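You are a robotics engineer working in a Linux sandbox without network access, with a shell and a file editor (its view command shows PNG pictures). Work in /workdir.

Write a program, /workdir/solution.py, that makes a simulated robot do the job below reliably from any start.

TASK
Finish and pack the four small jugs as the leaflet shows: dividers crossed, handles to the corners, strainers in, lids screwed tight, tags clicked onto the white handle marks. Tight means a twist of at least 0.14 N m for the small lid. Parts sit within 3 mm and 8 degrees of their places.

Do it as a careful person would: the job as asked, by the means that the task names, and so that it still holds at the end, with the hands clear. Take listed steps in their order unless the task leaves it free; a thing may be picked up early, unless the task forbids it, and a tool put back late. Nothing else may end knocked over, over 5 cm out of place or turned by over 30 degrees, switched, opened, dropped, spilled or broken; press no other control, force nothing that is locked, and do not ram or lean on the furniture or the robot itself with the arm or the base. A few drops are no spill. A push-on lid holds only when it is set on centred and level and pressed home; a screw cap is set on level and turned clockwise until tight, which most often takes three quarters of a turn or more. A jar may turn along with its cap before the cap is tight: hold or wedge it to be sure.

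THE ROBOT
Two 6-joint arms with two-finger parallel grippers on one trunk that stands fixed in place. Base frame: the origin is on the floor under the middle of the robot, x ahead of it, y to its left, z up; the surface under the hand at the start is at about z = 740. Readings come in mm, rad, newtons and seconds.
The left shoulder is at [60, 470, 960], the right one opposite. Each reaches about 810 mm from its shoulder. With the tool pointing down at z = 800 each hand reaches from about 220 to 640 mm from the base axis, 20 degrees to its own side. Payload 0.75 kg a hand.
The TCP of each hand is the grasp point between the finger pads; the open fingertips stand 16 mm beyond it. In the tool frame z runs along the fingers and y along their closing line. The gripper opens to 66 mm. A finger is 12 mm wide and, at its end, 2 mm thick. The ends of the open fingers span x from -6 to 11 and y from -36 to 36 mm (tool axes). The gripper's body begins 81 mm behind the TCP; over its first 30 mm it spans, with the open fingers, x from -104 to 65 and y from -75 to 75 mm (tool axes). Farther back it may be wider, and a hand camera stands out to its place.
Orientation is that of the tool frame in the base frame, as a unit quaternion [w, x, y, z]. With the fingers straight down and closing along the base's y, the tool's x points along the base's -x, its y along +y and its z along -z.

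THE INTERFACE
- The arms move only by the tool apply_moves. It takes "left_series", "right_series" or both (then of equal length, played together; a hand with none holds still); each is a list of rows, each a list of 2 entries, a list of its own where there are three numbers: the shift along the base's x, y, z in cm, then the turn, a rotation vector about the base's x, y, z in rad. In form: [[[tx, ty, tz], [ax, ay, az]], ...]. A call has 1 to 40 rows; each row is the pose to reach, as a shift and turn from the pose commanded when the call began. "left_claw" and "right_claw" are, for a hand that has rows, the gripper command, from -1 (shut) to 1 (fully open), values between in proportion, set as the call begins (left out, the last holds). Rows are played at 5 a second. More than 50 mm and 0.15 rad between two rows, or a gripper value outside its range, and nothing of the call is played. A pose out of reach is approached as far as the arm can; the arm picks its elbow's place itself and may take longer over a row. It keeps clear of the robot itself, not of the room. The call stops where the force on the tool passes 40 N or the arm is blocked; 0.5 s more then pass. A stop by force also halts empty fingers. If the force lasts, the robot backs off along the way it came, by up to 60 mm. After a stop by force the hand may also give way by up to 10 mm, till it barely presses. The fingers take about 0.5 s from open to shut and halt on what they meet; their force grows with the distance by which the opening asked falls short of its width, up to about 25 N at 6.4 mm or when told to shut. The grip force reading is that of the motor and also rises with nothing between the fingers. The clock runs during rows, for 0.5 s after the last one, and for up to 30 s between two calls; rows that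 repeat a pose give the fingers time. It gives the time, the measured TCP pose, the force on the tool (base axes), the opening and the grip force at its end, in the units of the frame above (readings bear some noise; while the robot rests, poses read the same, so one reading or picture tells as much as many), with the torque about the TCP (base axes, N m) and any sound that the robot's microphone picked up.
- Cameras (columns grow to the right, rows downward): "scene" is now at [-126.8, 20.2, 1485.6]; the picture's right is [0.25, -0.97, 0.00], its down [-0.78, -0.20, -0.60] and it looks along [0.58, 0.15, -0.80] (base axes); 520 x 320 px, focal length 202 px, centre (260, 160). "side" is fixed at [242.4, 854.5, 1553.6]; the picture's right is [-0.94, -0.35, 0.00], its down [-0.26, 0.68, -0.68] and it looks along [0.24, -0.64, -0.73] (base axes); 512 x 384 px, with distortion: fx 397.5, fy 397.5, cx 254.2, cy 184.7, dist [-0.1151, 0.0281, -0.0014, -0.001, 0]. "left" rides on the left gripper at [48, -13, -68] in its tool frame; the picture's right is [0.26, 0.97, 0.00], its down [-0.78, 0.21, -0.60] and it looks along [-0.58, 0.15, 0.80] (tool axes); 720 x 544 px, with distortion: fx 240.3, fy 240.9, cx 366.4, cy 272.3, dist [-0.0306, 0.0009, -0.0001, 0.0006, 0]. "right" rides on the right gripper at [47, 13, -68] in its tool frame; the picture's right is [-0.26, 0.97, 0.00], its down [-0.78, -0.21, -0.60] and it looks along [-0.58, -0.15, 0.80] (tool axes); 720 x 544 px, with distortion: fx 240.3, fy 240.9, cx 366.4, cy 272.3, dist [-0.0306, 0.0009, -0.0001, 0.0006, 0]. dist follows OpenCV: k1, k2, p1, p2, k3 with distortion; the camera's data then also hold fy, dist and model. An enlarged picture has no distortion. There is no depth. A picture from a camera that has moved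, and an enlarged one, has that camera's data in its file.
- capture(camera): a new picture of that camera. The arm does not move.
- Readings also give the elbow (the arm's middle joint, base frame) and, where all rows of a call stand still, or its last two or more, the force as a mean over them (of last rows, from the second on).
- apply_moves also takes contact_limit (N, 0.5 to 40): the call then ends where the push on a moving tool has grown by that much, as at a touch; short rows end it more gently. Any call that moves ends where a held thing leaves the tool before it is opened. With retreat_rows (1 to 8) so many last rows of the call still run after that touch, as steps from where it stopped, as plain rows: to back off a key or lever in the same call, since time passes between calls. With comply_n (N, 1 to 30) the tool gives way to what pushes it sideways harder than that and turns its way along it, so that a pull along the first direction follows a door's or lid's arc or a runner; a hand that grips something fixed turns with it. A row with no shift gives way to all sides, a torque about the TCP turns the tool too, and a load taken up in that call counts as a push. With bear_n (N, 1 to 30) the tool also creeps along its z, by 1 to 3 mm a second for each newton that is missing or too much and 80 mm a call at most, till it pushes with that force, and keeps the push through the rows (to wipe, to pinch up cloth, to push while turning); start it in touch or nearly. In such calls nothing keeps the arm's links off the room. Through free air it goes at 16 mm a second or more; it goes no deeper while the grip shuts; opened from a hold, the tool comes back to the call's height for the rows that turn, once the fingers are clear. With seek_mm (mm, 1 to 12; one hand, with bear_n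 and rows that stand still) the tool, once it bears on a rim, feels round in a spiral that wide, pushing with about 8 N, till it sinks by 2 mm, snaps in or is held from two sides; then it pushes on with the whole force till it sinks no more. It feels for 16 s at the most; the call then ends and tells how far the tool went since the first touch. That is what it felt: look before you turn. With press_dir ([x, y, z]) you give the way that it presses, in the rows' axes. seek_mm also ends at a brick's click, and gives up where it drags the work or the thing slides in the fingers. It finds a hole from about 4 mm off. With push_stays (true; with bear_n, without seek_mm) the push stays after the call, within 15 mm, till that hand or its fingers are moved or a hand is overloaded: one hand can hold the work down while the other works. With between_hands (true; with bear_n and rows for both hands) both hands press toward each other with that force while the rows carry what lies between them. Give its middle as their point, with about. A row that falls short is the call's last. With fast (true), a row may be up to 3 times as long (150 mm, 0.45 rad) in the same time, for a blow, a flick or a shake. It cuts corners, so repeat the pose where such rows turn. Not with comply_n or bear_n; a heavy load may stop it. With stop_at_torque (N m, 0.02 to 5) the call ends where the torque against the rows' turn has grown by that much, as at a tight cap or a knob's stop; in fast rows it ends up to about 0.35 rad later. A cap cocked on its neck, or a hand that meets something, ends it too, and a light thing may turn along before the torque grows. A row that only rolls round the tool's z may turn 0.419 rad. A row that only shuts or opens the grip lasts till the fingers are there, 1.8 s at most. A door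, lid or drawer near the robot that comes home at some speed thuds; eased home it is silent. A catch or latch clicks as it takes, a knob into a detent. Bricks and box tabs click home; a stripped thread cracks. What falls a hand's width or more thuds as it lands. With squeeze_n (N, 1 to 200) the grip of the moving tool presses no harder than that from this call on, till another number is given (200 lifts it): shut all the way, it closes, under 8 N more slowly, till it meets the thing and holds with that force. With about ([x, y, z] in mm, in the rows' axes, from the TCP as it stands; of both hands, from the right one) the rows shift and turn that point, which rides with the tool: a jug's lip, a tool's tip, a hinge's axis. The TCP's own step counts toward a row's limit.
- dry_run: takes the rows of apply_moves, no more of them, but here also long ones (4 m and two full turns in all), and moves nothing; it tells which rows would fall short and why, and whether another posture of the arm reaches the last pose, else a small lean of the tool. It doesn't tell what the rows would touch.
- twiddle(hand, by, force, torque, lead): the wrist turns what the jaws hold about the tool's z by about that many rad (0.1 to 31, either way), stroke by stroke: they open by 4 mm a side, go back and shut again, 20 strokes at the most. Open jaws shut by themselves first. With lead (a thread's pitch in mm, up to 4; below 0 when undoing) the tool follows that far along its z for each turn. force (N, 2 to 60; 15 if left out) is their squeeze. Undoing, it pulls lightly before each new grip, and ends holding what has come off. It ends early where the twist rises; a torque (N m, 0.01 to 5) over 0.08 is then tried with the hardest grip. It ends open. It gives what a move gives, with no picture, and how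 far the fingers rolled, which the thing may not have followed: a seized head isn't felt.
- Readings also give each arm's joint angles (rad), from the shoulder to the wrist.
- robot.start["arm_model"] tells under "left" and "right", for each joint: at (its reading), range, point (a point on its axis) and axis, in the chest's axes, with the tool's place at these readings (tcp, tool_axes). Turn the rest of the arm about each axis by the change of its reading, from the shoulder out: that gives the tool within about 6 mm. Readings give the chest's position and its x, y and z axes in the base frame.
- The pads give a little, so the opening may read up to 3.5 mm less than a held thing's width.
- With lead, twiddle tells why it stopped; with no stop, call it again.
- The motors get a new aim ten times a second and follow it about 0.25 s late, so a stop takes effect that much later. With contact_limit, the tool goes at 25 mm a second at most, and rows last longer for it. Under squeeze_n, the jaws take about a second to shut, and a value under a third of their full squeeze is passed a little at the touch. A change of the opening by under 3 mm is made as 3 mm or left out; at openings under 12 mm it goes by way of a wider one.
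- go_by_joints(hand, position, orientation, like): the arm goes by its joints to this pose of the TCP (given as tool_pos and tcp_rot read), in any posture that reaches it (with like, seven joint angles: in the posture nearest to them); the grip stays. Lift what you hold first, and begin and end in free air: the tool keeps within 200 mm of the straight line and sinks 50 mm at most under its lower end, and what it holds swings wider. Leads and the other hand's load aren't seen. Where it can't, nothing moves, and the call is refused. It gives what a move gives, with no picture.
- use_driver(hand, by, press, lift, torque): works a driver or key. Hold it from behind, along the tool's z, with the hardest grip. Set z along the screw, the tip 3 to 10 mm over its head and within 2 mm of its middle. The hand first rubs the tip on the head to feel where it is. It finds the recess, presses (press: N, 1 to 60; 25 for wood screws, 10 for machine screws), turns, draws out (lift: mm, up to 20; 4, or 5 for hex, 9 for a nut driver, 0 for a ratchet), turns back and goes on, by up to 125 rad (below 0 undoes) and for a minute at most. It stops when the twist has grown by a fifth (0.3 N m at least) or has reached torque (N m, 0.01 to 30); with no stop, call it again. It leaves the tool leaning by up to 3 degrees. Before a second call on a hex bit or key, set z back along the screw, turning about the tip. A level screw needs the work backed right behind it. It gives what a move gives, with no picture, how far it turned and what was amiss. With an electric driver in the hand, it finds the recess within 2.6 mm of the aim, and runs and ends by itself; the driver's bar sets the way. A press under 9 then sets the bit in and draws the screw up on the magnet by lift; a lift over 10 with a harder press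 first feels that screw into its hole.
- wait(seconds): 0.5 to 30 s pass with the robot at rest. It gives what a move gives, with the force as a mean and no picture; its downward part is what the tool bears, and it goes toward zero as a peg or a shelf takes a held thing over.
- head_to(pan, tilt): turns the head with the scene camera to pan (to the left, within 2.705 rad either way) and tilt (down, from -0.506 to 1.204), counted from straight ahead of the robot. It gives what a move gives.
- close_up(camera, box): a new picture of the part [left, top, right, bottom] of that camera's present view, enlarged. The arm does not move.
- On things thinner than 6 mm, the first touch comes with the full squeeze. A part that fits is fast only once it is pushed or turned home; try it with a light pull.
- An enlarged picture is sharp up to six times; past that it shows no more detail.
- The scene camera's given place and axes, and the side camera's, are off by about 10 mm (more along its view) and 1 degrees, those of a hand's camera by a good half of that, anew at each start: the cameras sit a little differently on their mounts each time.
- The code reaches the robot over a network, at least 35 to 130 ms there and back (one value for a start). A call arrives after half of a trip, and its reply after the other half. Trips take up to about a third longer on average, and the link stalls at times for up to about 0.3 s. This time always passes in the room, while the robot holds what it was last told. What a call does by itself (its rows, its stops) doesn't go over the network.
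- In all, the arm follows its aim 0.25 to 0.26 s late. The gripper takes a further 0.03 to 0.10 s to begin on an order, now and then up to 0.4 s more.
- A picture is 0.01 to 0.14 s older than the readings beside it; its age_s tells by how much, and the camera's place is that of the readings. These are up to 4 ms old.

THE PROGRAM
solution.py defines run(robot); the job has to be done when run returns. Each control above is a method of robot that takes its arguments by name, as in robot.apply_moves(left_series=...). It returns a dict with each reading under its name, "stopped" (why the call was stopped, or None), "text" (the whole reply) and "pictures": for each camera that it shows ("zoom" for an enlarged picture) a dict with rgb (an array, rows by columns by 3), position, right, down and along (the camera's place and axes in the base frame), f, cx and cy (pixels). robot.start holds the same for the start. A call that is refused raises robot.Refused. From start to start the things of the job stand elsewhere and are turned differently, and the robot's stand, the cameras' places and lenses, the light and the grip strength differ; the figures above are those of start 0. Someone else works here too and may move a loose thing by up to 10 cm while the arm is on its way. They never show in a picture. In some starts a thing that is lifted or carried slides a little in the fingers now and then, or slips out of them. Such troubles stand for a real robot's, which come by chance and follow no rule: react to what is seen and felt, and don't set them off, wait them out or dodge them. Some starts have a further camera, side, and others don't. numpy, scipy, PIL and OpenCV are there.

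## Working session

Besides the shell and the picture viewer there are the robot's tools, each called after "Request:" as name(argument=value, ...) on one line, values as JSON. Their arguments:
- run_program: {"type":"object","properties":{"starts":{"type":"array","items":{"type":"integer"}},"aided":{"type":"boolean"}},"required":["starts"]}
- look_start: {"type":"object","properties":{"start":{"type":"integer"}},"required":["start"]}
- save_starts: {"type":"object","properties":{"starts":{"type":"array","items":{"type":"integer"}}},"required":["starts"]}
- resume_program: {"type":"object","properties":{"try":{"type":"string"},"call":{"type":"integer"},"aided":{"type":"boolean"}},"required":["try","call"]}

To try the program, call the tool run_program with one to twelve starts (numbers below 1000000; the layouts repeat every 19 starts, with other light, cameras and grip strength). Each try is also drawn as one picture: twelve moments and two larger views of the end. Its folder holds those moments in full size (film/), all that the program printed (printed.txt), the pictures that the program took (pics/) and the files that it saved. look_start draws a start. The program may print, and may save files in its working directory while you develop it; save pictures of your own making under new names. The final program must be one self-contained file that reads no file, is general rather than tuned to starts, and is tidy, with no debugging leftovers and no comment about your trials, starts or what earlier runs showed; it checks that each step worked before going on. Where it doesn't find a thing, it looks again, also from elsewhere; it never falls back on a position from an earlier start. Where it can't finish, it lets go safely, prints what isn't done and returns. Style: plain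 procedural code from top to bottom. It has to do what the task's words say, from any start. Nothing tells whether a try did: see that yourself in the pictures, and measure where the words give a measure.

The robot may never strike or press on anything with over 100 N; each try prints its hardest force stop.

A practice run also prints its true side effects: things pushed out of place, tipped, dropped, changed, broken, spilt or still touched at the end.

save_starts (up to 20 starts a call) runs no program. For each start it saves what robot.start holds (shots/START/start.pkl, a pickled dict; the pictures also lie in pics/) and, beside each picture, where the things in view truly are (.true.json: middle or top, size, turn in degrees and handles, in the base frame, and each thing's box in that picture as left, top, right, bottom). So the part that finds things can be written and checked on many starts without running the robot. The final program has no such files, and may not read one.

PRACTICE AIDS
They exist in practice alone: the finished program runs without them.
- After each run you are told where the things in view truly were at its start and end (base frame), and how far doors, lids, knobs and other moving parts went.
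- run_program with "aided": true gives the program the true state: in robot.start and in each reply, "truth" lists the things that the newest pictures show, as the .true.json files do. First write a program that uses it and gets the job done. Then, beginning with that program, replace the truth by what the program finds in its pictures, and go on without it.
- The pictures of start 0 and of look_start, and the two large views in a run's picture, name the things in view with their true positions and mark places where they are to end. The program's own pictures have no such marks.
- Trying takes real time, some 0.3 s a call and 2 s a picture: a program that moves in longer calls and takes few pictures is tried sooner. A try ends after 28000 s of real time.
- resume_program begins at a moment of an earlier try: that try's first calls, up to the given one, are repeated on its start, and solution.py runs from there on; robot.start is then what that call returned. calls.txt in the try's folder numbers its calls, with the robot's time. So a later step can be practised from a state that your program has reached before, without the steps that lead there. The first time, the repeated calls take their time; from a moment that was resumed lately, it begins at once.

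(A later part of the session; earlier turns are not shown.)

```bash
cd /workdir; cat src/10_arm.py src/20_camera.py
```

```text
"""Packs four small jugs into their display carton as the leaflet shows.

Lengths are in mm, poses are 4 x 4 matrices in the base frame, and angles are in
degrees except for joint angles, which are in rad.
"""
import itertools

import cv2
import numpy as np
from scipy.spatial import ConvexHull, cKDTree
from scipy.spatial.transform import Rotation

TABLE = 740.0
HANDS = ("left", "right")
UP = np.array([0.0, 0.0, 1.0])

# Everything that is known at present: the robot, its last reply, the arms and the things.
world = {}


class Trouble(Exception):
    """A step did not work."""


# ---------------------------------------------------------------- poses

def shift(x=0.0, y=0.0, z=0.0):
    pose = np.eye(4)
    pose[:3, 3] = x, y, z
    return pose


def turn(axis, degrees):
    """A turn about the axis "x", "y" or "z"."""
    i, j = {"x": (1, 2), "y": (2, 0), "z": (0, 1)}[axis]
    c, s = np.cos(np.radians(degrees)), np.sin(np.radians(degrees))
    pose = np.eye(4)
    pose[i, i], pose[i, j], pose[j, i], pose[j, j] = c, -s, s, c
    return pose


def twist(six):
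    """The pose of a shift (mm) and a rotation vector (degrees)."""
    pose = shift(*six[:3])
    pose[:3, :3] = cv2.Rodrigues(np.radians(np.asarray(six[3:], float)))[0]
    return pose


def untwist(pose):
    return np.r_[pose[:3, 3], np.degrees(Rotation.from_matrix(pose[:3, :3]).as_rotvec())]


def inverse(pose):
    back = np.eye(4)
    back[:3, :3] = pose[:3, :3].T
    back[:3, 3] = -pose[:3, :3].T @ pose[:3, 3]
    return back


def carry(pose, points):
    return np.asarray(points, float) @ pose[:3, :3].T + pose[:3, 3]


def nudged(pose, six):
    """The pose shifted and turned about its own origin, along the base's axes."""
    out = pose.copy()
    out[:3, :3] = twist(six)[:3, :3] @ pose[:3, :3]
    out[:3, 3] += six[:3]
    return out


def between(start, end):
    """The nudge that takes one pose to another."""
    angle = Rotation.from_matrix(end[:3, :3] @ start[:3, :3].T).as_rotvec()
    return np.r_[end[:3, 3] - start[:3, 3], np.degrees(angle)]


def standing(x, y, z, yaw):
    return shift(x, y, z) @ turn("z", yaw)


def yaw_of(pose):
    return np.degrees(np.arctan2(pose[1, 0], pose[0, 0]))


def tilt_of(pose):
    return np.degrees(np.arccos(min(1.0, abs(pose[2, 2]))))


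def wrapped(degrees, period=360.0):
    return (degrees + period / 2) % period - period / 2


def unit(vectors):
    return vectors / np.maximum(np.linalg.norm(vectors, axis=-1, keepdims=True), 1e-9)


def pointing(point, yaw, lean=0.0, toward=0.0):
    """A tool pose: fingers down, turned by yaw, then leaning toward a compass heading."""
    return (shift(*point) @ turn("z", toward) @ turn("y", -lean) @ turn("z", yaw - toward)
            @ turn("y", 180))


# ---------------------------------------------------------------- kinematics

UPPER_ARM = np.array([59.6, 0.0, 300.0])
FOREARM, HAND_LENGTH = 300.0, 199.7
JOINT_SIGNS = {"left": np.array([-1, 1, 1, -1, 1, -1]), "right": np.ones(6)}
CAMERA_SEAT = {"left": (47.55, -12.55, -67.5), "right": (47.55, 12.55, -67.5)}
JOINT_LOW = np.radians([-170, -100, 27, -100, 12, -170])
JOINT_HIGH = np.radians([170, 67, 170, 100, 122, 170])


def chain(hand, joints):
    """A point on each joint's axis, the axes, and the tool's pose."""
    links = (None, None, UPPER_ARM, (0, 0, FOREARM), None, None)
    frame = shift(*world[hand]["shoulder"])
    points, axes = [], []
    for axis, link, angle in zip("zyyzyz", links, np.degrees(joints)):
        if link is not None:
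            frame = frame @ shift(*link)
        frame = frame @ turn(axis, angle)
        points.append(frame[:3, 3])
        axes.append(frame[:3, "xyz".index(axis)])
    return np.array(points), np.array(axes), frame @ shift(z=HAND_LENGTH)


def jacobian(hand, joints, point):
    """Shift of a point that rides on the tool, and the tool's turn (rad), for each joint."""
    points, axes, _ = chain(hand, joints)
    return np.r_[np.cross(axes, point - points).T, axes.T]


def joints_for(hand, pose):
    """The joint angles of a tool pose; out of reach, the arm is stretched toward it."""
    wrist = pose[:3, 3] - HAND_LENGTH * pose[:3, 2] - world[hand]["shoulder"]
    upper, crank = np.linalg.norm(UPPER_ARM), np.arctan2(UPPER_ARM[0], UPPER_ARM[2])
    cosine = (wrist @ wrist - upper ** 2 - FOREARM ** 2) / (2 * upper * FOREARM)
    bend = np.arccos(np.clip(cosine, -1, 1))
    heading = np.arctan2(wrist[1], wrist[0])
    lift = (np.arctan2(np.hypot(*wrist[:2]), wrist[2])
            - np.arctan2(FOREARM * np.sin(bend), upper + FOREARM * np.cos(bend)))
    rest = (turn("z", np.degrees(heading)) @ turn("y", np.degrees(lift + bend))).T @ pose
    return np.array([heading, lift - crank, bend + crank, np.arctan2(rest[1, 2], rest[0, 2]),
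                     np.arccos(np.clip(rest[2, 2], -1, 1)), np.arctan2(rest[2, 1], -rest[2, 0])])


def leeway(hand, pose):
    """How far (degrees) the tightest joint is from its limit; below zero, out of reach."""
    joints = joints_for(hand, pose)
    return np.degrees(min((joints - JOINT_LOW).min(), (JOINT_HIGH - joints).min()))


def bearing(hand, point):
    away = np.asarray(point[:2]) - world[hand]["shoulder"][:2]
    return np.degrees(np.arctan2(away[1], away[0]))


def read_pose(hand):
    reply = world["reply"]
    pose = shift(*reply[hand + "_tool_pos"])
    pose[:3, :3] = Rotation.from_quat(np.roll(reply[hand + "_tcp_rot"], -1)).as_matrix()
    return pose


def read_joints(hand):
    """The joint readings, blended with the finer reading of the tool's place."""
    joints = np.array(world["reply"][hand + "_joint angles"])[[0, 1, 3, 4, 5, 6]] * JOINT_SIGNS[hand]
    pose = chain(hand, joints)[2]
    miss = between(pose, read_pose(hand))
    weight = np.array([4, 4, 4, 800, 800, 800])
    slope = jacobian(hand, joints, pose[:3, 3]) * weight[:, None]
    pull = slope.T @ (np.r_[miss[:3], np.radians(miss[3:])] * weight)
    return joints + np.linalg.solve(slope.T @ slope + 1e6 * np.eye(6), pull)


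def joints_now(hand):
    return read_joints(hand) + world[hand]["zero"]


def tool(hand):
    """Where the tool truly is."""
    return chain(hand, joints_now(hand))[2]


def gap(hand):
    return world["reply"][hand + "_finger_gap"]


def set_up(robot):
    world.clear()
    world.update(robot=robot, reply=robot.start, things=[])
    for hand in HANDS:
        shoulder = np.add(robot.start["arm_model"][hand]["point"][1], robot.start["chest position"])
        arm = world[hand] = {"shoulder": np.round(shoulder), "zero": np.zeros(6), "bias": np.zeros(6),
                             "way": np.zeros(6), "held": None, "aim": read_pose(hand)}
        camera = given_pose(robot.start["pictures"][hand])
        arm["mount"] = inverse(tool(hand)) @ camera
        arm["mount"][:3, 3] = CAMERA_SEAT[hand]
        arm["given mount"], arm["lens"] = arm["mount"], lens_of(robot.start["pictures"][hand])
        arm["given offset"] = shift(*(carry(tool(hand), CAMERA_SEAT[hand]) - camera[:3, 3]))


# ---------------------------------------------------------------- motion

def friction(hand, joints):
    """The middle and half width (rad) of the band in which each joint rests off its command."""
    points, axes, pose = chain(hand, joints)
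    out = np.cross(axes[1], UP)
    masses = 0.83 * points[2] + 0.57 * points[3] + 0.6 * carry(pose, (-15, 0, -90))
    load = 9.81e-3 * (masses - 2.0 * points[1]) @ out
    middle = np.radians([0, 0.18 * load, 0.3, 0, 0.1, 0]) + world[hand]["bias"]
    return middle, np.radians([0.09, 0.05 + 0.11 * abs(load), 0.35, 0.1, 0.1, 0.05])


def command(hand, joints, way):
    """The commanded pose that brings the joints to these angles; way: where in its band each one is."""
    middle, half = friction(hand, joints)
    return chain(hand, joints - world[hand]["zero"] - middle + half * way)[2]


def learn(hand, moved):
    """Sets the friction bands to what the readings show; moved: each joint's last move."""
    arm = world[hand]
    middle, half = friction(hand, joints_now(hand))
    lag = read_joints(hand) - joints_for(hand, arm["aim"])
    arm["way"] = np.where(np.abs(moved) > np.radians(0.12), np.sign(moved), np.clip((middle - lag) / half, -1, 1))
    arm["bias"] += lag - middle + half * arm["way"]


def play(hand, aims, **options):
    """Sends commanded poses to the robot as rows."""
    arm = world[hand]
    rows = []
    for aim in aims:
        step = between(arm["aim"], aim)
        rows.append([list(step[:3] / 10), list(np.radians(step[3:]))])
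    if "claw" in options:
        options[hand + "_claw"] = options.pop("claw")
    world["reply"] = world["robot"].apply_moves(**{hand + "_series": rows}, **options)
    arm["aim"] = aims[-1]
    if arm["held"]:
        relocate(arm["held"], tool(hand) @ arm["held"]["grasp"])
    trace("play", hand, len(rows), options)  # DBG
    if world["reply"]["stopped"]:
        arm["aim"] = read_pose(hand)
        arm["way"], arm["bias"] = np.zeros(6), np.zeros(6)
    return world["reply"]["stopped"]


def drive(hand, aims, **options):
    """Plays commanded poses in calls of allowed rows; gives the reason if it was stopped."""
    last, rows = world[hand]["aim"], []
    for aim in aims:
        step = between(last, aim)
        count = int(max(np.linalg.norm(step[:3]) / 48, np.linalg.norm(step[3:]) / 8.3)) + 1
        rows += [nudged(last, step * k / count) for k in range(1, count + 1)]
        last = aim
    for _ in range(len(rows)):
        far = [np.linalg.norm(between(world[hand]["aim"], row)[3:]) > 160 for row in rows[:40]]
        count = far.index(True) if any(far) else len(far)
        stopped = play(hand, rows[:count], **options)
        rows = rows[count:]
        if stopped or not rows:
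            return stopped


def follow(hand, poses, **options):
    """Takes the tool through free air along poses, with commands that make up for weight and friction."""
    last, way, aims = joints_now(hand), world[hand]["way"], []
    run = np.zeros(6)
    for pose in poses:
        joints = joints_for(hand, pose)
        if joints[2] < np.radians(18):
            raise Trouble("a place is out of the %s hand's reach" % hand)
        run = np.where((joints - last) * run >= 0, run, 0) + joints - last
        way = np.clip(way + (joints - last) / np.radians(0.25), -1, 1)
        aims.append(command(hand, joints, way))
        last = joints
    stopped = drive(hand, aims + aims[-1:], **options)
    if stopped:
        raise Trouble("the %s arm was stopped: %s" % (hand, stopped))
    learn(hand, run * (np.abs(run) > np.radians(0.7)))


def line(start, end, step=25.0):
    """Tool poses along the straight way between two poses."""
    way = between(start, end)
    count = int(max(np.linalg.norm(way[:3]) / step, np.linalg.norm(way[3:]) / min(7, step / 2))) + 1
    return [nudged(start, way * k / count) for k in range(1, count + 1)]


def arc(hand, start, end):
    """Tool poses between two poses: the wrist goes straight, and the tool turns about the vertical."""
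    joints = np.degrees(joints_for(hand, end) - joints_for(hand, start))
    whole = end[:3, :3] @ start[:3, :3].T
    yaw = np.degrees(np.arctan2(whole[1, 0] - whole[0, 1], whole[0, 0] + whole[1, 1]))
    yaw = joints[0] - joints[5] + wrapped(yaw - joints[0] + joints[5])
    lean = between(start, turn("z", -yaw) @ end)[3:]
    first, last = (carry(pose, (0, 0, -HAND_LENGTH)) for pose in (start, end))
    count = int(max(np.linalg.norm(last - first) / 30, (abs(yaw) + np.linalg.norm(lean)) / 7)) + 1
    poses = []
    for share in np.linspace(0, 1, count + 1)[1:]:
        pose = turn("z", share * yaw) @ nudged(start, np.r_[0, 0, 0, share * lean])
        pose[:3, 3] = first + share * (last - first) + HAND_LENGTH * pose[:3, 2]
        poses.append(pose)
    return poses


def go(hand, pose, step=25.0, **options):
    follow(hand, line(tool(hand), pose, step), **options)


def servo(hand, pose, point=(0, 0, 0), rows=2):
    """One fine step toward a pose; the wrist stands in for small reversals of the shoulder and elbow."""
    arm, joints = world[hand], joints_now(hand)
    change = joints_for(hand, pose) - joints
    slope = jacobian(hand, joints, carry(pose, point)) * np.array([1, 1, 0.25, 50, 50, 50])[:, None]
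    free, wanted = np.ones(6, bool), slope @ change
    for _ in range(2):
        free &= ~((change * arm["way"] < 0) & (np.abs(change) < np.radians([0, 0.7, 0.9, 0, 0, 0])))
        change = np.zeros(6)
        change[free] = np.linalg.lstsq(slope[:, free], wanted, rcond=None)[0]
    change *= np.abs(change) > np.radians(0.02)
    way = np.where(change * arm["way"] < 0.4 * np.abs(change), 0.4 * np.sign(change), arm["way"])
    stopped = drive(hand, line(arm["aim"], command(hand, joints + change, way), 8) + [command(hand, joints + change, way)] * (rows - 1))
    if stopped:
        raise Trouble("the %s arm was stopped: %s" % (hand, stopped))
    learn(hand, joints_now(hand) - joints)
    miss = between(tool(hand) @ shift(*point), pose @ shift(*point))
    trace("servo", "miss", miss, "asked", np.degrees(change), "got", np.degrees(joints_now(hand) - joints), "way", arm["way"])  # DBG
    return miss


def settle(hand, pose, within=0.7, point=(0, 0, 0), tries=8, level=4.0):
    """Corrects the arm till a point of the tool is within so many mm, sideways and in level, of where the pose has it."""
    for _ in range(tries):
        now = tool(hand) @ shift(*point)
        miss = between(now, pose @ shift(*point))
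        if np.hypot(*miss[:2]) < within and abs(miss[2]) < level and np.linalg.norm(miss[3:]) < 1.5:
            return True
        share = 0.7 if np.hypot(*miss[:2]) < 2.5 else 0.9
        servo(hand, nudged(now, share * miss) @ shift(*-np.array(point)), point)
    return False


def grip(hand, opening, **options):
    """Sets the fingers to an opening (mm) while the arm holds still."""
    play(hand, [world[hand]["aim"]] * 4, claw=np.clip(opening / 33 - 1, -1, 1), **options)
    return gap(hand)


# ---------------------------------------------------------------- pictures

def given_pose(picture):
    """The camera's pose as the robot tells it: x to the right, y down, z along the view."""
    pose = shift(*picture["position"])
    axes = np.c_[picture["right"], picture["down"], picture["along"]]
    pose[:3, :3] = Rotation.from_matrix(axes).as_matrix()
    return pose


def project(view, points, pose=None):
    """Pixels of points in the base frame; nan for those behind or far beside the camera."""
    seen = carry(inverse(view["pose"] if pose is None else pose), points)
    flat = seen[..., :2] / np.maximum(seen[..., 2:], 1e-6)
    square = np.minimum((flat ** 2).sum(-1, keepdims=True), 10.0)
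    k1, k2, p1, p2, _ = view["dist"]
    bent = (flat * (1 + k1 * square + k2 * square ** 2 + 2 * flat @ [[p2], [p1]]) + square * [p2, p1])
    return np.where(square < 6, bent * view["focus"] + view["centre"], np.nan)


def sight(view, pixels):
    """Directions of pixels in the camera's own axes."""
    flat = (np.asarray(pixels, float).reshape(-1, 2) - view["centre"]) / view["focus"]
    flat = cv2.undistortPoints(flat[:, None], np.eye(3), view["dist"])[:, 0]
    return unit(np.c_[flat, np.ones(len(flat))])


def at_height(view, pixels, z):
    """The points at a height that the pixels show."""
    rays = sight(view, pixels) @ view["pose"][:3, :3].T
    eye = view["pose"][:3, 3]
    return eye + rays * (z - eye[2]) / np.minimum(rays[:, 2:], -1e-3)


def lens_of(picture):
    return {"focus": np.array([picture["f"], picture.get("fy", picture["f"])]),
            "centre": np.array([picture["cx"], picture["cy"]]) - 0.5,
            "dist": np.array(picture.get("dist", np.zeros(5)), float),
            "size": np.array(picture["rgb"].shape[1::-1])}


def view_of(camera, picture):
    """A picture with the true pose of its camera."""
    view = dict(lens_of(picture), camera=camera, rgb=picture["rgb"])
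    view["tools"] = {hand: tool(hand) for hand in HANDS}
    view["gaps"] = {hand: gap(hand) for hand in HANDS}
    if camera in HANDS:
        arm = world[camera]
        view["joints"] = joints_for(camera, arm["given offset"] @ given_pose(picture) @ inverse(arm["given mount"]))
        view["tools"][camera] = chain(camera, view["joints"] + arm["zero"])[2]
        view["pose"] = view["tools"][camera] @ arm["mount"]
    else:
        view["pose"] = given_pose(picture) @ world.get("head error", np.eye(4))
    view["given"] = given_pose(picture)  # DBG
    keep(view)  # DBG
    return view


def look(camera, points=None):
    """A new view; given points, it is enlarged as far as they all stay in it."""
    if points is not None:
        lens = world[camera]["lens"]
        pixels = np.clip(np.nan_to_num(project(lens, points, tool(camera) @ world[camera]["mount"])), 0, lens["size"])
        half = lens["size"] / 2 * max(0.25, (np.ptp(pixels, axis=0) / lens["size"]).max())
        if half[0] < 0.4 * lens["size"][0]:
            middle = np.clip((pixels.min(0) + pixels.max(0)) / 2, half, lens["size"] - half)
            corners = [int(value) for value in np.r_[middle - half, middle + half]]
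            return view_of(camera, world["robot"].close_up(camera=camera, box=corners)["pictures"]["zoom"])
    return view_of(camera, world["robot"].capture(camera=camera)["pictures"][camera])


# ---------------------------------------------------------------- calibration of the arms

def spots(view):
    """Distinct spots of a hand camera's picture, away from the dark fingers."""
    dark = (cv2.blur(view["rgb"], (5, 5)).max(2) < 60).astype(np.uint8)
    dark = cv2.dilate(cv2.morphologyEx(dark, cv2.MORPH_OPEN, np.ones((7, 7))), np.ones((13, 13)))
    grey = cv2.cvtColor(view["rgb"], cv2.COLOR_RGB2GRAY)
    finder = cv2.SIFT_create(1200, contrastThreshold=0.015, enable_precise_upscale=True)
    points, marks = finder.detectAndCompute(grey, 1 - dark)
    return (sight(view, [point.pt for point in points]), np.array([point.size for point in points]),
            np.sqrt(marks / marks.sum(1, keepdims=True)))


def matched_rays(views):
    """Pairs of rays that show the same spot in two views, with the views' numbers and a weight."""
    found = [spots(view) for view in views]
    pairs = []
    for (i, (rays_a, size_a, marks_a)), (j, (rays_b, size_b, marks_b)) in itertools.combinations(enumerate(found), 2):
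        unlike = 1 - marks_a @ marks_b.T
        best, two = unlike.argmin(1), np.partition(unlike, 1, axis=1)
        good = two[:, 0] < 0.6 * two[:, 1]
        if views[i]["camera"] == views[j]["camera"]:
            good &= np.linalg.norm(rays_a - rays_b[best], axis=1) > 0.015
        if good.sum() < 12:
            continue
        a, b = rays_a[good], rays_b[best[good]]
        agree = cv2.findEssentialMat(a[:, :2] / a[:, 2:], b[:, :2] / b[:, 2:], np.eye(3), cv2.RANSAC, 0.99, 0.005)[1]
        if agree is not None and agree.sum() >= 12:
            size = np.maximum(size_a[good], size_b[best[good]])
            pairs.append((i, j, *(x[agree[:, 0] > 0] for x in (a, b, 1 / np.maximum(1, size / 5)))))
    return pairs


def adjust_arms(views, known):
    """Finds each joint's zero and each hand camera's mount, so that matched rays meet.

    known: for each hand, the information matrix of its mount.
    """
    pairs = matched_rays(views)
    spread = np.r_[np.tile([1.5, 1.5, 1.5, 3, 1.5, 2, 6, 6, 6, 0.6, 0.6, 0.6], 2), np.full(6 * len(views), 0.06)]
    prior, errors = np.diag(spread ** -2.0), np.zeros(len(spread))
    prior[6:12, 6:12] += known["left"]
    prior[18:24, 18:24] += known["right"]
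    for blur in np.maximum(0.08 * 0.7 ** np.arange(22), 0.0025):
        poses, slopes = [], []
        for k, view in enumerate(views):
            hand = view["camera"]
            own, jitter = 12 * HANDS.index(hand), 24 + 6 * k
            joints = view["joints"] + np.radians(errors[own:own + 6] + errors[jitter:jitter + 6])
            held = chain(hand, joints)[2]
            pose = held @ twist(errors[own + 6:own + 12]) @ world[hand]["mount"]
            slope = np.zeros((6, len(errors)))
            slope[:, own:own + 6] = slope[:, jitter:jitter + 6] = np.radians(jacobian(hand, joints, pose[:3, 3]))
            slope[:3, own + 6:own + 9] = held[:3, :3]
            slope[:3, own + 9:own + 12] = np.radians(np.cross(held[:3, :3].T, pose[:3, 3] - held[:3, 3]).T)
            slope[3:, own + 9:own + 12] = np.radians(held[:3, :3])
            poses.append(pose)
            slopes.append(slope)
        normal, pull, fitting = prior.copy(), prior @ errors, 0
        for i, j, a, b, trust in pairs:
            a, b = a @ poses[i][:3, :3].T, b @ poses[j][:3, :3].T
            base = poses[j][:3, 3] - poses[i][:3, 3]
            across, by_a, by_b = np.cross(a, b), np.cross(base, a), np.cross(b, base)
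            scale = np.sqrt((by_a ** 2 + by_b ** 2).sum(1)) / trust
            miss = across @ base / scale
            across -= np.outer(across @ base, base) / (base @ base)
            slope = np.c_[-across, np.cross(a, by_b), across, np.cross(b, by_a)] / scale[:, None]
            weight = 0.3 / (blur * (1 + (miss / blur) ** 2)) ** 2
            both = np.r_[slopes[i], slopes[j]]
            normal += both.T @ (slope.T * weight @ slope) @ both
            pull += both.T @ (slope.T @ (weight * miss))
            fitting += np.sum(np.abs(miss) < blur)
        errors -= np.linalg.solve(normal, pull)
    trace("arms", fitting, sum(len(p[2]) for p in pairs), errors[:24], errors[24:].std())  # DBG
    world["cov"] = np.linalg.inv(normal)[:24, :24]  # DBG
    return errors[:24].reshape(2, 12), fitting
```

```bash
cd /workdir; cat src/30_edges.py src/40_shapes.py
```

```text
# ---------------------------------------------------------------- fitting outlines to pictures

# For each kind of edge, the ways in which the colour inside may differ from that outside.
BRIGHTER, YELLOWER, GREYER = (0.58, 0.58, 0.58), (0.15, 0.65, -0.75), (-0.75, 0.45, 0.48)
DARKER, REDDER, BLUER = (-0.58, -0.58, -0.58), (0.8, -0.45, -0.4), (-0.1, -0.6, 0.8)
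EDGE_KINDS = {"dark": (DARKER, DARKER), "bright": (BRIGHTER, BRIGHTER), "card": (YELLOWER, YELLOWER),
              "card top": (BRIGHTER, YELLOWER), "grey": (GREYER, GREYER), "grey top": (BRIGHTER, GREYER),
              "pink": ((0.8, 0.4, 0.45), BLUER), "red": (REDDER, REDDER), "any": (BRIGHTER, DARKER),
              "yellow": ((0.5, 0.35, -0.8), YELLOWER)}


def edge(points, along, outward, kind):
    """Rows of an outline: point, direction, the way out of the thing, and the two colour steps."""
    points = np.atleast_2d(points)
    return np.column_stack([np.broadcast_to(part, points.shape)
                            for part in (points, along, outward, *EDGE_KINDS[kind])])


def segment(start, end, outward, kind, spacing):
    start, end = np.array(start, float), np.array(end, float)
    count = max(1, int(round(np.linalg.norm(end - start) / spacing)))
    return edge(start + np.outer((np.arange(count) + 0.5) / count, end - start), unit(end - start), outward, kind)


def polygon(corners, kind, spacing, outward=1):
    """The edges of a level face whose corners go round anticlockwise."""
    corners = np.array(corners, float)
    return np.concatenate([segment(a, b, outward * unit(np.cross(b - a, UP)), kind, spacing)
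                           for a, b in zip(corners, np.roll(corners, -1, 0))])


def rectangle(x, y, z):
    return [(x[0], y[0], z), (x[1], y[0], z), (x[1], y[1], z), (x[0], y[1], z)]


def radial(degrees):
    angles = np.radians(np.atleast_1d(degrees))
    return np.column_stack([np.cos(angles), np.sin(angles), 0 * angles])


def circle(radius, z, degrees, kind, outward=(1, 0)):
    """Points of a level circle; outward is given as its radial and upward part."""
    out = radial(degrees)
    return edge(radius * out + z * UP, np.cross(UP, out), outward[0] * out + outward[1] * UP, kind)


def flanks(profile, eye, kind, spacing):
    """The two side outlines of a turned shape, given as (z, radius) pairs."""
    profile = np.array(profile, float)
    z = np.arange(profile[0, 0] + spacing / 2, profile[-1, 0], spacing)
    radius = np.interp(z, *profile.T)
    slope = (np.interp(z + 1, *profile.T) - np.interp(z - 1, *profile.T)) / 2
    cosine = (radius + slope * (eye[2] - z)) / max(np.hypot(*eye[:2]), 1e-3)
    shown = np.abs(cosine) < 0.97
    z, radius, slope = z[shown, None], radius[shown, None], slope[shown, None]
    rows = []
    for side in (1, -1):
        out = radial(np.degrees(np.arctan2(eye[1], eye[0]) + side * np.arccos(cosine[shown])))
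        points, normal = radius * out + z * UP, out - slope * UP
        rows.append(edge(points, unit(np.cross(normal, points - eye)), normal, kind))
    return np.concatenate(rows)


def moved(pose, rows):
    return np.column_stack([carry(pose, rows[:, :3]), rows[:, 3:6] @ pose[:3, :3].T,
                            rows[:, 6:9] @ pose[:3, :3].T, rows[:, 9:]])


def hull(points):
    """A convex solid: its planes, and the corners of its faces."""
    skin = ConvexHull(np.array(points, float))
    return np.unique(skin.equations.round(4), axis=0), skin.points[skin.simplices]


def dotted(solids, spacing):
    """Points all over the surfaces of solids."""
    faces = np.concatenate([solid[1] for solid in solids])
    dots = [faces.reshape(-1, 3)]
    for face in faces:
        count = int(1.5 * np.linalg.norm(face - np.roll(face, 1, 0), axis=1).max() / spacing) + 1
        a, b = np.array(np.triu_indices(count + 1)) / count
        dots.append(np.c_[a, b - a, 1 - b] @ face)
    dots = np.concatenate(dots)
    return dots[np.unique((dots / spacing).round() @ (1, 1e3, 1e6), return_index=True)[1]]


def box(low, high):
    return hull(list(itertools.product(*zip(low, high))))


def turned(*profile, angles=range(0, 360, 20)):
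    """A convex solid with a profile of (z, radius) pairs."""
    return hull(np.concatenate([radius * radial(angles) + z * UP for z, radius in profile]))


def blocked(solids, pose, eye, points, grown):
    """Which lines of sight meet one of the solids, these being grown by so many mm."""
    eye, way = carry(inverse(pose), eye), (points - eye) @ pose[:3, :3]
    end = 1 - 0.5 / np.linalg.norm(way, axis=1)
    hit = np.zeros(len(points), bool)
    for planes, _ in solids:
        closing = way @ planes[:, :3].T + 1e-9
        crossing = (grown - planes[:, :3] @ eye - planes[:, 3]) / closing
        enter = np.where(closing < 0, crossing, 0).max(1)
        hit |= enter < np.minimum(np.where(closing > 0, crossing, 1).min(1), end)
    return hit


def pose_in(view, thing):
    """Where a thing was when the picture was taken; a held thing rides with its hand."""
    for hand in HANDS:
        if world[hand]["held"] is thing:
            return view["tools"][hand] @ thing["grasp"]
    return thing["pose"]


def in_sight(view, thing, pose, points):
    """Which points of a thing are in the picture, and hidden neither by things nor by the fingers."""
    eye = view["pose"][:3, 3]
    pixels = project(view, points)
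    shown = ((pixels > 4) & (pixels < view["size"] - 5)).all(1)
    if thing["kind"] == "fingers":
        return shown
    for other in world["things"]:
        if other is not thing:
            shown &= ~blocked(SOLIDS[other["kind"]], pose_in(view, other), eye, points, -0.3)
    for hand in HANDS:
        for solids, place in hand_solids(view["tools"][hand], view["gaps"][hand], hand != view["camera"]):
            shown &= ~blocked(solids, place, eye, points, 0.5)
    return shown & ~blocked(SOLIDS[thing["kind"]], pose, eye, points, -0.8)


def drawn(view, thing, pose):
    """The part of a thing's outline that shows in a view, in the thing's own frame."""
    eye = carry(inverse(pose), view["pose"][:3, 3])
    rows = finger_outline(view["gaps"][view["camera"]]) if thing["kind"] == "fingers" else OUTLINES[thing["kind"]](eye)
    return rows[in_sight(view, thing, pose, carry(pose, rows[:, :3]))]


def in_picture(view, rows):
    """Pixels of an outline, and the directions in the picture that lead out of the thing."""
    pixels = project(view, rows[:, :3])
    along = unit(project(view, rows[:, :3] + 0.2 * rows[:, 3:6]) - pixels)
    across = along[:, ::-1] * [1, -1]
    outward = project(view, rows[:, :3] + 0.2 * rows[:, 6:9]) - pixels
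    return pixels, across * np.where((across * outward).sum(1, keepdims=True) < 0, -1, 1)


def colour_slopes(view, blur):
    """How the colours change to the right and downward, relative to the brightness around."""
    if ("slopes", blur) not in view:
        rgb = view["rgb"].astype(np.float32)
        level = cv2.GaussianBlur(rgb.mean(2), (0, 0), 6 + 2 * blur)[..., None] + 40
        rgb = cv2.GaussianBlur(rgb, (0, 0), blur)
        view["slopes", blur] = [cv2.Sobel(rgb, -1, dx, 1 - dx) * ((0.6 + blur) / 4) / level for dx in (1, 0)]
    return view["slopes", blur]


def slopes_at(view, pixels, blur):
    where = np.nan_to_num(pixels, nan=-9).astype(np.float32)
    return [cv2.remap(slope, where, None, cv2.INTER_LINEAR) for slope in colour_slopes(view, blur)]


def edge_strength(view, pixels, across, rows, blur):
    """For pixels (outline point, trial, 2), the size of a colour step of the right kind and direction."""
    right, down = slopes_at(view, pixels, blur)
    x, y = across[..., :1].astype(np.float32), across[..., 1:].astype(np.float32)
    step, sideways = -(right * x + down * y), right * y - down * x
    size = np.sqrt((step ** 2).sum(-1))
    kind = (step @ rows[:, 9:].reshape(-1, 2, 3).transpose(0, 2, 1).astype(np.float32)).max(-1)
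    straight = size ** 2 / (size ** 2 + (sideways ** 2).sum(-1) + 1e-5)
    return size, np.clip(5 * (kind / (size + 1e-4) - 0.1), 0, 1) * straight ** 2


def nearest_edges(view, rows, reach):
    """For each outline point, how far out (pixels) the best fitting edge lies, and how sure that is."""
    pixels, across = in_picture(view, rows)
    offsets = np.arange(-np.ceil(reach) - 1, np.ceil(reach) + 1.1, 0.5)
    size, fitting = edge_strength(view, pixels[:, None] + offsets[:, None] * across[:, None], across[:, None], rows, 0.8)
    peak = (size[:, 2:-2] >= size[:, 1:-3]) & (size[:, 2:-2] > size[:, 3:-1])
    sure = (fitting * np.clip((size - 0.02) / (size + 0.05), 0, 1))[:, 2:-2] * peak
    best = (sure * np.exp(-(offsets[2:-2] / reach) ** 2)).argmax(1)
    each = np.arange(len(rows))
    before, at, after = (size[each, best + k] for k in (0, 2, 4))
    finer = np.clip(0.5 * (before - after) / np.minimum(before - 2 * at + after, -1e-6), -0.5, 0.5)
    return pixels, across, offsets[best + 2] + finer, sure[each, best]


def fit(views, thing, spread, reach=4.0):
    """Fits a thing's pose to the edges in the views.

    spread: how unsure its shift (mm) and turn (degrees) are; reach: how far to look for edges (mm).
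    Gives the nudge, its information matrix and the share of the outline that was found.
    """
    prior = np.diag(np.array(spread, float) ** -2)
    nudge = np.zeros(6)
    for share in (1, 1, 0.7, 0.5, 0.35, 0.25, 0.2, 0.2):
        matches = []
        for view in views:
            pose = nudged(pose_in(view, thing), nudge)
            rows = drawn(view, thing, pose)
            if len(rows) > 3:
                scale = view["focus"][0] / np.median(np.linalg.norm(carry(pose, rows[:, :3]) - view["pose"][:3, 3], axis=1))
                near = max(reach * share * scale, 1.5, 0.6 * scale)
                pixels, across, offset, sure = nearest_edges(view, moved(pose, rows), near)
                steps = [project(view, carry(nudged(pose, 0.1 * one), rows[:, :3])) for one in np.eye(6)]
                slope = np.nan_to_num(np.column_stack([((step - pixels) * across).sum(1) / 0.1 for step in steps]))
                matches.append(np.column_stack([slope, offset, sure, np.full((len(rows), 2), (near, max(0.5, 0.25 * scale)))]))
        if not matches:
            return np.zeros(6), 0 * prior, 0.0
        slope, (offset, sure, near, noise) = np.concatenate(matches)[:, :6], np.concatenate(matches)[:, 6:].T
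        change = np.zeros(6)
        for narrowing in (1, 0.6, 0.4, 0.4):
            weight = 0.3 * sure / noise ** 2 / (1 + ((offset - slope @ change) / (narrowing * near)) ** 2) ** 2
            information = slope.T * weight @ slope
            change = np.linalg.solve(information + prior, slope.T @ (weight * offset) - prior @ nudge)
        nudge += change
    found = (sure > 0.15) & (np.abs(offset - slope @ change) < 0.7 * near)
    trace("fit", thing["kind"], [v.get("n") for v in views], nudge, "sd", np.sqrt(np.diag(np.linalg.inv(information + prior))), "found %d/%d" % (found.sum(), len(found)))  # DBG
    return nudge, information, found.sum() / max(len(found), 15)


def scores(view, thing, pose, shifts, blur):
    """How well the outline fits when the pose is shifted by each of the shifts."""
    rows = moved(pose, drawn(view, thing, pose))
    if len(rows) < 8:
        return np.zeros(len(shifts))
    rows = rows[::len(rows) // 100 + 1]
    across = in_picture(view, rows)[1]
    size, fitting = edge_strength(view, project(view, rows[:, None, :3] + shifts), across[:, None], rows, blur)
    return (fitting * size / (size + 0.12)).sum(0) / max(len(rows), 20)


def search(views, thing, reach, yaws=(0,), step=1.5):
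    """The nudge within reach (mm) and the given turns that fits a thing's outline best, and its score."""
    grid = np.arange(-np.ceil(reach / step), np.ceil(reach / step) + 1) * step
    shifts = np.array([(x, y, 0) for x in grid for y in grid if np.hypot(x, y) <= reach + step / 2])
    best = (np.zeros(6), -1.0)
    for yaw in yaws:
        total = 0
        for view in views:
            pose = pose_in(view, thing) @ turn("z", yaw)
            scale = view["focus"][0] / np.linalg.norm(pose[:3, 3] - view["pose"][:3, 3])
            total = total + scores(view, thing, pose, shifts, max(0.8, round(0.4 * step * scale)))
        total = total / len(views) * (1 - 0.1 * (shifts ** 2).sum(1) / reach ** 2)
        if total.max() > best[1]:
            best = (np.r_[shifts[total.argmax()], 0, 0, yaw], total.max())
    trace("search", thing["kind"], best[0], float(best[1]))  # DBG
    return best


# ---------------------------------------------------------------- shapes

TIP = 16.0                      # the fingertips' z in the tool's frame
PAD_BACK, PAD_FRONT = -1.55, 8.4
PAD = (PAD_BACK + PAD_FRONT) / 2


def finger_section(depth):
    """The corners of the left finger at a depth behind its tip, with the fingers shut."""
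    return [(x, y, TIP - depth) for x in (PAD_BACK - 0.356 * depth, PAD_FRONT + 0.2 * depth)
            for y in (0.1 * depth, 1.9 + 0.443 * depth)]


FINGER_CORNERS = (finger_section(0) + finger_section(62),
                  finger_section(34) + finger_section(62) + [(x, y, z) for x, z in ((26, -32), (26, -48), (20, -81), (-22, -81))
                                                             for y in (7, 32)])
FINGER = {side: [hull(np.array(corners) * (1, side, 1)) for corners in FINGER_CORNERS] for side in (1, -1)}
HAND_BODY = (((-35, -75, -111), (35, 75, -81)), ((-104, -25, -135), (-35, 25, -85)), ((30, -28, -90), (68, 28, -56)),
             ((-45, -45, -230), (45, 45, -111)))
BODY = [box(*corners) for corners in HAND_BODY]


def hand_solids(pose, opening, whole):
    return [(FINGER[side], pose @ shift(y=side * opening / 2)) for side in (1, -1)] + [(BODY, pose)] * whole


def finger_outline(opening):
    rows = []
    for side in (1, -1):
        near, far, farther = ((np.array(finger_section(depth)) + (0, opening / 2, 0)) * (1, side, 1) for depth in (0, 28, 50))
        rows += [segment(near[3], far[3], (0.3, side, 0.3), "dark", 2), segment(near[0], farther[0], (-1, -side, 0), "dark", 3),
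                 segment(near[0], near[2], (0, -side, 1), "dark", 1.5)]
    return np.concatenate(rows)


def facing(eye, half, step):
    """Angles round a turned shape on the side toward the eye."""
    return np.degrees(np.arctan2(eye[1], eye[0])) + np.arange(-half, half + 1, step)


# Each thing has its origin in the middle of its foot; a tag and the rail have it in the middle of their top.
OUTER, INNER, WALL_TOP, FLOOR = 125.5, 121.5, 100.0, 4.0
CARD_LENGTH, CARD_HEIGHT, CARD_HALF, FLAP = 120.0, 90.0, 1.5, 28.0
RIM, NECK, SEAT, MARK, CELL = 172.3, 157.5, 105.2, (-52.0, 0.0, 169.6), 53.8
JUG_BODY = ((0, 41), (7, 43.4), (30, 44), (50, 43.9), (70, 43.3), (90, 42), (110, 38.9), (132, 31.3))
CAP_LOW, CAP_TOP, STRAINER_TOP, CLIP = 13.4, 26.0, 54.0, 2.8
LEVER = [(3.9, 5.7, 29.5), (-32, 7.1, 31), (-41, 5.8, 31), (-43.9, 3, 31)]
LEVER += [(x, -y, z) for x, y, z in LEVER[::-1]]
CLIP_PROFILE = np.array([(10.65, 0), (10.65, -16), (8.65, -16), (8.65, -CLIP), (-8.65, -CLIP), (-8.65, -21.3),
                         (-10.65, -21.3), (-10.65, 0)])


def carton_outline(eye):
    rows = [polygon(rectangle((-OUTER, OUTER), (-OUTER, OUTER), WALL_TOP), "card top", 7),
            polygon(rectangle((-INNER, INNER), (-INNER, INNER), WALL_TOP), "bright", 7, -1)]
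    for out in radial((0, 90, 180, 270)):
        if eye @ out > OUTER + 30:
            along = OUTER * np.cross(UP, out)
            rows.append(segment(OUTER * out - along, OUTER * out + along, -UP, "card", 14))
    return np.concatenate(rows)


def divider_outline(flap, eye):
    """flap: the side (1 or -1) to which the flap at +x is folded; 1 has its slot above, -1 below."""
    rows = []
    for end in (1, -1):
        x, inner, y = end * CARD_LENGTH, end * (CARD_LENGTH - 2 * CARD_HALF), end * flap
        for side in (1, -1):
            rows.append(segment((6 * end, side * CARD_HALF, CARD_HEIGHT), (inner, side * CARD_HALF, CARD_HEIGHT),
                                (0, side, 0), "card top", 5))
            if side * eye[1] > 20:
                rows.append(segment((6 * end, side * CARD_HALF, 0), (inner, side * CARD_HALF, 0), -UP, "any", 8))
        if flap > 0:
            rows.append(segment((5.5 * end, -1, CARD_HEIGHT), (5.5 * end, 1, CARD_HEIGHT), (-end, 0, 0), "card top", 0.4))
        else:
            near = np.copysign(CARD_HALF, eye[1])
            rows.append(segment((2 * end, near, 8), (2 * end, near, 44), (-end, 0, 0), "bright", 4))
        corners = ((x, -y * CARD_HALF), (x, y * FLAP), (inner, y * FLAP), (inner, y * CARD_HALF))
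        for a, b, out in zip(corners, corners[1:], ((end, 0, 0), (0, y, 0), (-end, 0, 0))):
            rows.append(segment((*a, CARD_HEIGHT), (*b, CARD_HEIGHT), out, "card top", 2.5))
        for corner, first, second in zip(corners, ((0, -y), (end, 0), (0, y)), ((end, 0), (0, y), (-end, 0))):
            shows = np.array([first, second]) @ (eye[:2] - corner) > 0
            if shows[0] != shows[1]:
                rows.append(segment((*corner, 3), (*corner, CARD_HEIGHT - 3), (*np.add(first, second), 0), "any", 6))
    return np.concatenate(rows)


def divider_solids(flap):
    return [box((-CARD_LENGTH, -CARD_HALF, 0), (CARD_LENGTH, CARD_HALF, CARD_HEIGHT))] + [
        box((end * (CARD_LENGTH - 2 * CARD_HALF), 0, 0), (end * CARD_LENGTH, end * flap * FLAP, CARD_HEIGHT))
        for end in (1, -1)]


def jug_outline(eye):
    angles, near = np.arange(0, 360, 8.0), facing(eye, 64, 8)
    rows = [circle(29.3, RIM, angles[(angles > 30) & (angles < 330) & (abs(angles - 180) > 16)], "grey top"),
            circle(22.8, RIM, angles[5:-4], "bright", (-1, 0)), circle(15.3, NECK, angles[::2], "dark"),
            flanks(((141, 29.5), (169, 29.5)), eye, "grey", 5), flanks(JUG_BODY[1:], eye, "pink", 6),
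            circle(30.4, 132.4, near, "pink", (0, 1)), circle(43.4, 7, near, "pink", (0, -1)),
            polygon(rectangle((-56.5, -47.4), (-6.35, 6.35), MARK[2]), "bright", 3)]
    for side in (1, -1):
        rows.append(segment((-32, 7 * side, 167), (-64, 7 * side, 167), (0, side, 0), "grey top", 3))
        if abs(eye[1]) < 0.3 * abs(eye[0] + 79):
            rows.append(segment((-79, 7 * side, 65), (-79, 7 * side, 145), (0, side, 0), "grey", 8))
    return np.concatenate(rows)


def lid_outline(eye):
    angles = np.arange(0, 360, 8.0)
    rows = [circle(29.5, CAP_TOP, angles[abs(angles - 180) > 20], "bright"), polygon(LEVER, "grey", 2.5),
            flanks(((CAP_LOW + 1, 29.5), (CAP_TOP - 2, 29.5)), eye, "red", 3), flanks(((1, 22.2), (12, 22.2)), eye, "grey", 3)]
    if eye[2] < np.hypot(*eye[:2]):
        rows.append(circle(29.5, CAP_LOW, facing(eye, 64, 8), "red", (0, -1)))
    return np.concatenate(rows)


def strainer_outline(eye):
    angles = np.arange(0, 360, 10.0)
    return np.concatenate([circle(21.2, STRAINER_TOP, angles, "any"), circle(12.7, STRAINER_TOP, angles[::2], "any"),
                           flanks(((4, 13.8), (46, 13.8)), eye, "grey", 3)])


def tag_outline(eye):
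    rows, near = [polygon(rectangle((-4.1, 4.1), (-10.65, 10.65), 0), "yellow", 1.5)], np.copysign(4.1, eye[0])
    if abs(eye[0]) > 15:
        for a, b in zip(CLIP_PROFILE, CLIP_PROFILE[1:]):
            rows.append(segment((near, *a), (near, *b), (0, a[1] - b[1], b[0] - a[0]), "yellow", 1.2))
            rows[-1][:, 6:9] = unit(rows[-1][:, 6:9])
    if eye[1] < -30:
        out = radial(np.arange(110, 431, 10))[:, (0, 2, 1)]
        rows.append(edge(18 * out + (0, -10.7, -37.1), np.cross(out, (0, 1, 0)), out, "any"))
    return np.concatenate(rows)


def rail_outline(eye):
    return np.concatenate([polygon(rectangle((-123, 123), (-7, 7), 0), "grey top", 5)])


OUTLINES = {"carton": carton_outline, "divider": lambda eye: divider_outline(1, eye),
            "cross divider": lambda eye: divider_outline(-1, eye), "jug": jug_outline, "lid": lid_outline,
            "strainer": strainer_outline, "tag": tag_outline, "rail": rail_outline}
SOLIDS = {"carton": [hull(carry(turn("z", angle), list(itertools.product((INNER, OUTER), (-OUTER, OUTER), (0, WALL_TOP)))))
                     for angle in (0, 90, 180, 270)],
          "divider": divider_solids(1), "cross divider": divider_solids(-1),
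          "jug": [turned(*JUG_BODY[1::2], (0, 42)), turned((132, 29.5), (156, 29.5)), box((-84, -7, 58), (-74.5, 7, 152)),
                  hull([(x, y, z) for x, z in ((-28, 169), (-65, 169), (-79, 162), (-84, 150), (-28, 152)) for y in (7, -7)]),
                  hull([(44, 0, RIM), (26, 13, RIM), (26, -13, RIM), (28, 0, 152)])]
                 + [turned((156, 26), (156, 29.3), (RIM, 26), (RIM, 29.3), angles=(a, a + 20, a + 40)) for a in range(0, 360, 40)],
          "lid": [turned((0, 22.2), (CAP_LOW, 22.2)), turned((CAP_LOW, 29.5), (CAP_TOP, 29.5)), box((-43.9, -6, 27), (3.9, 6, 30.5))],
          "strainer": [turned((0, 12), (3, 13.8), (52, 13.8)), turned((52.3, 21.2), (STRAINER_TOP, 21.2))],
          "tag": [box((-4, -10.65, -CLIP), (4, 10.65, 0)), box((-4, -10.65, -21.3), (4, -8.65, 0)), box((-4, 8.65, -16), (4, 10.65, 0)),
                  hull([(18 * x, y, 18 * z - 37.1) for x, z, _ in radial(range(0, 360, 30)) for y in (-10.7, -8.7)])],
          "rail": [box((-123, -7, -9), (123, 7, 0))] + [box((110 * end, -9, -66), (128 * end, 9, -9)) for end in (1, -1)]}
# The height of each kind's top face above its origin, and of its origin above the table at the start.
TOPS = {"carton": (WALL_TOP, 0), "divider": (CARD_HEIGHT, 0), "cross divider": (CARD_HEIGHT, 0), "jug": (RIM, 0),
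        "lid": (CAP_TOP, 0), "strainer": (STRAINER_TOP, 0), "tag": (0, 68.0), "rail": (0, 68.0 - CLIP)}
```

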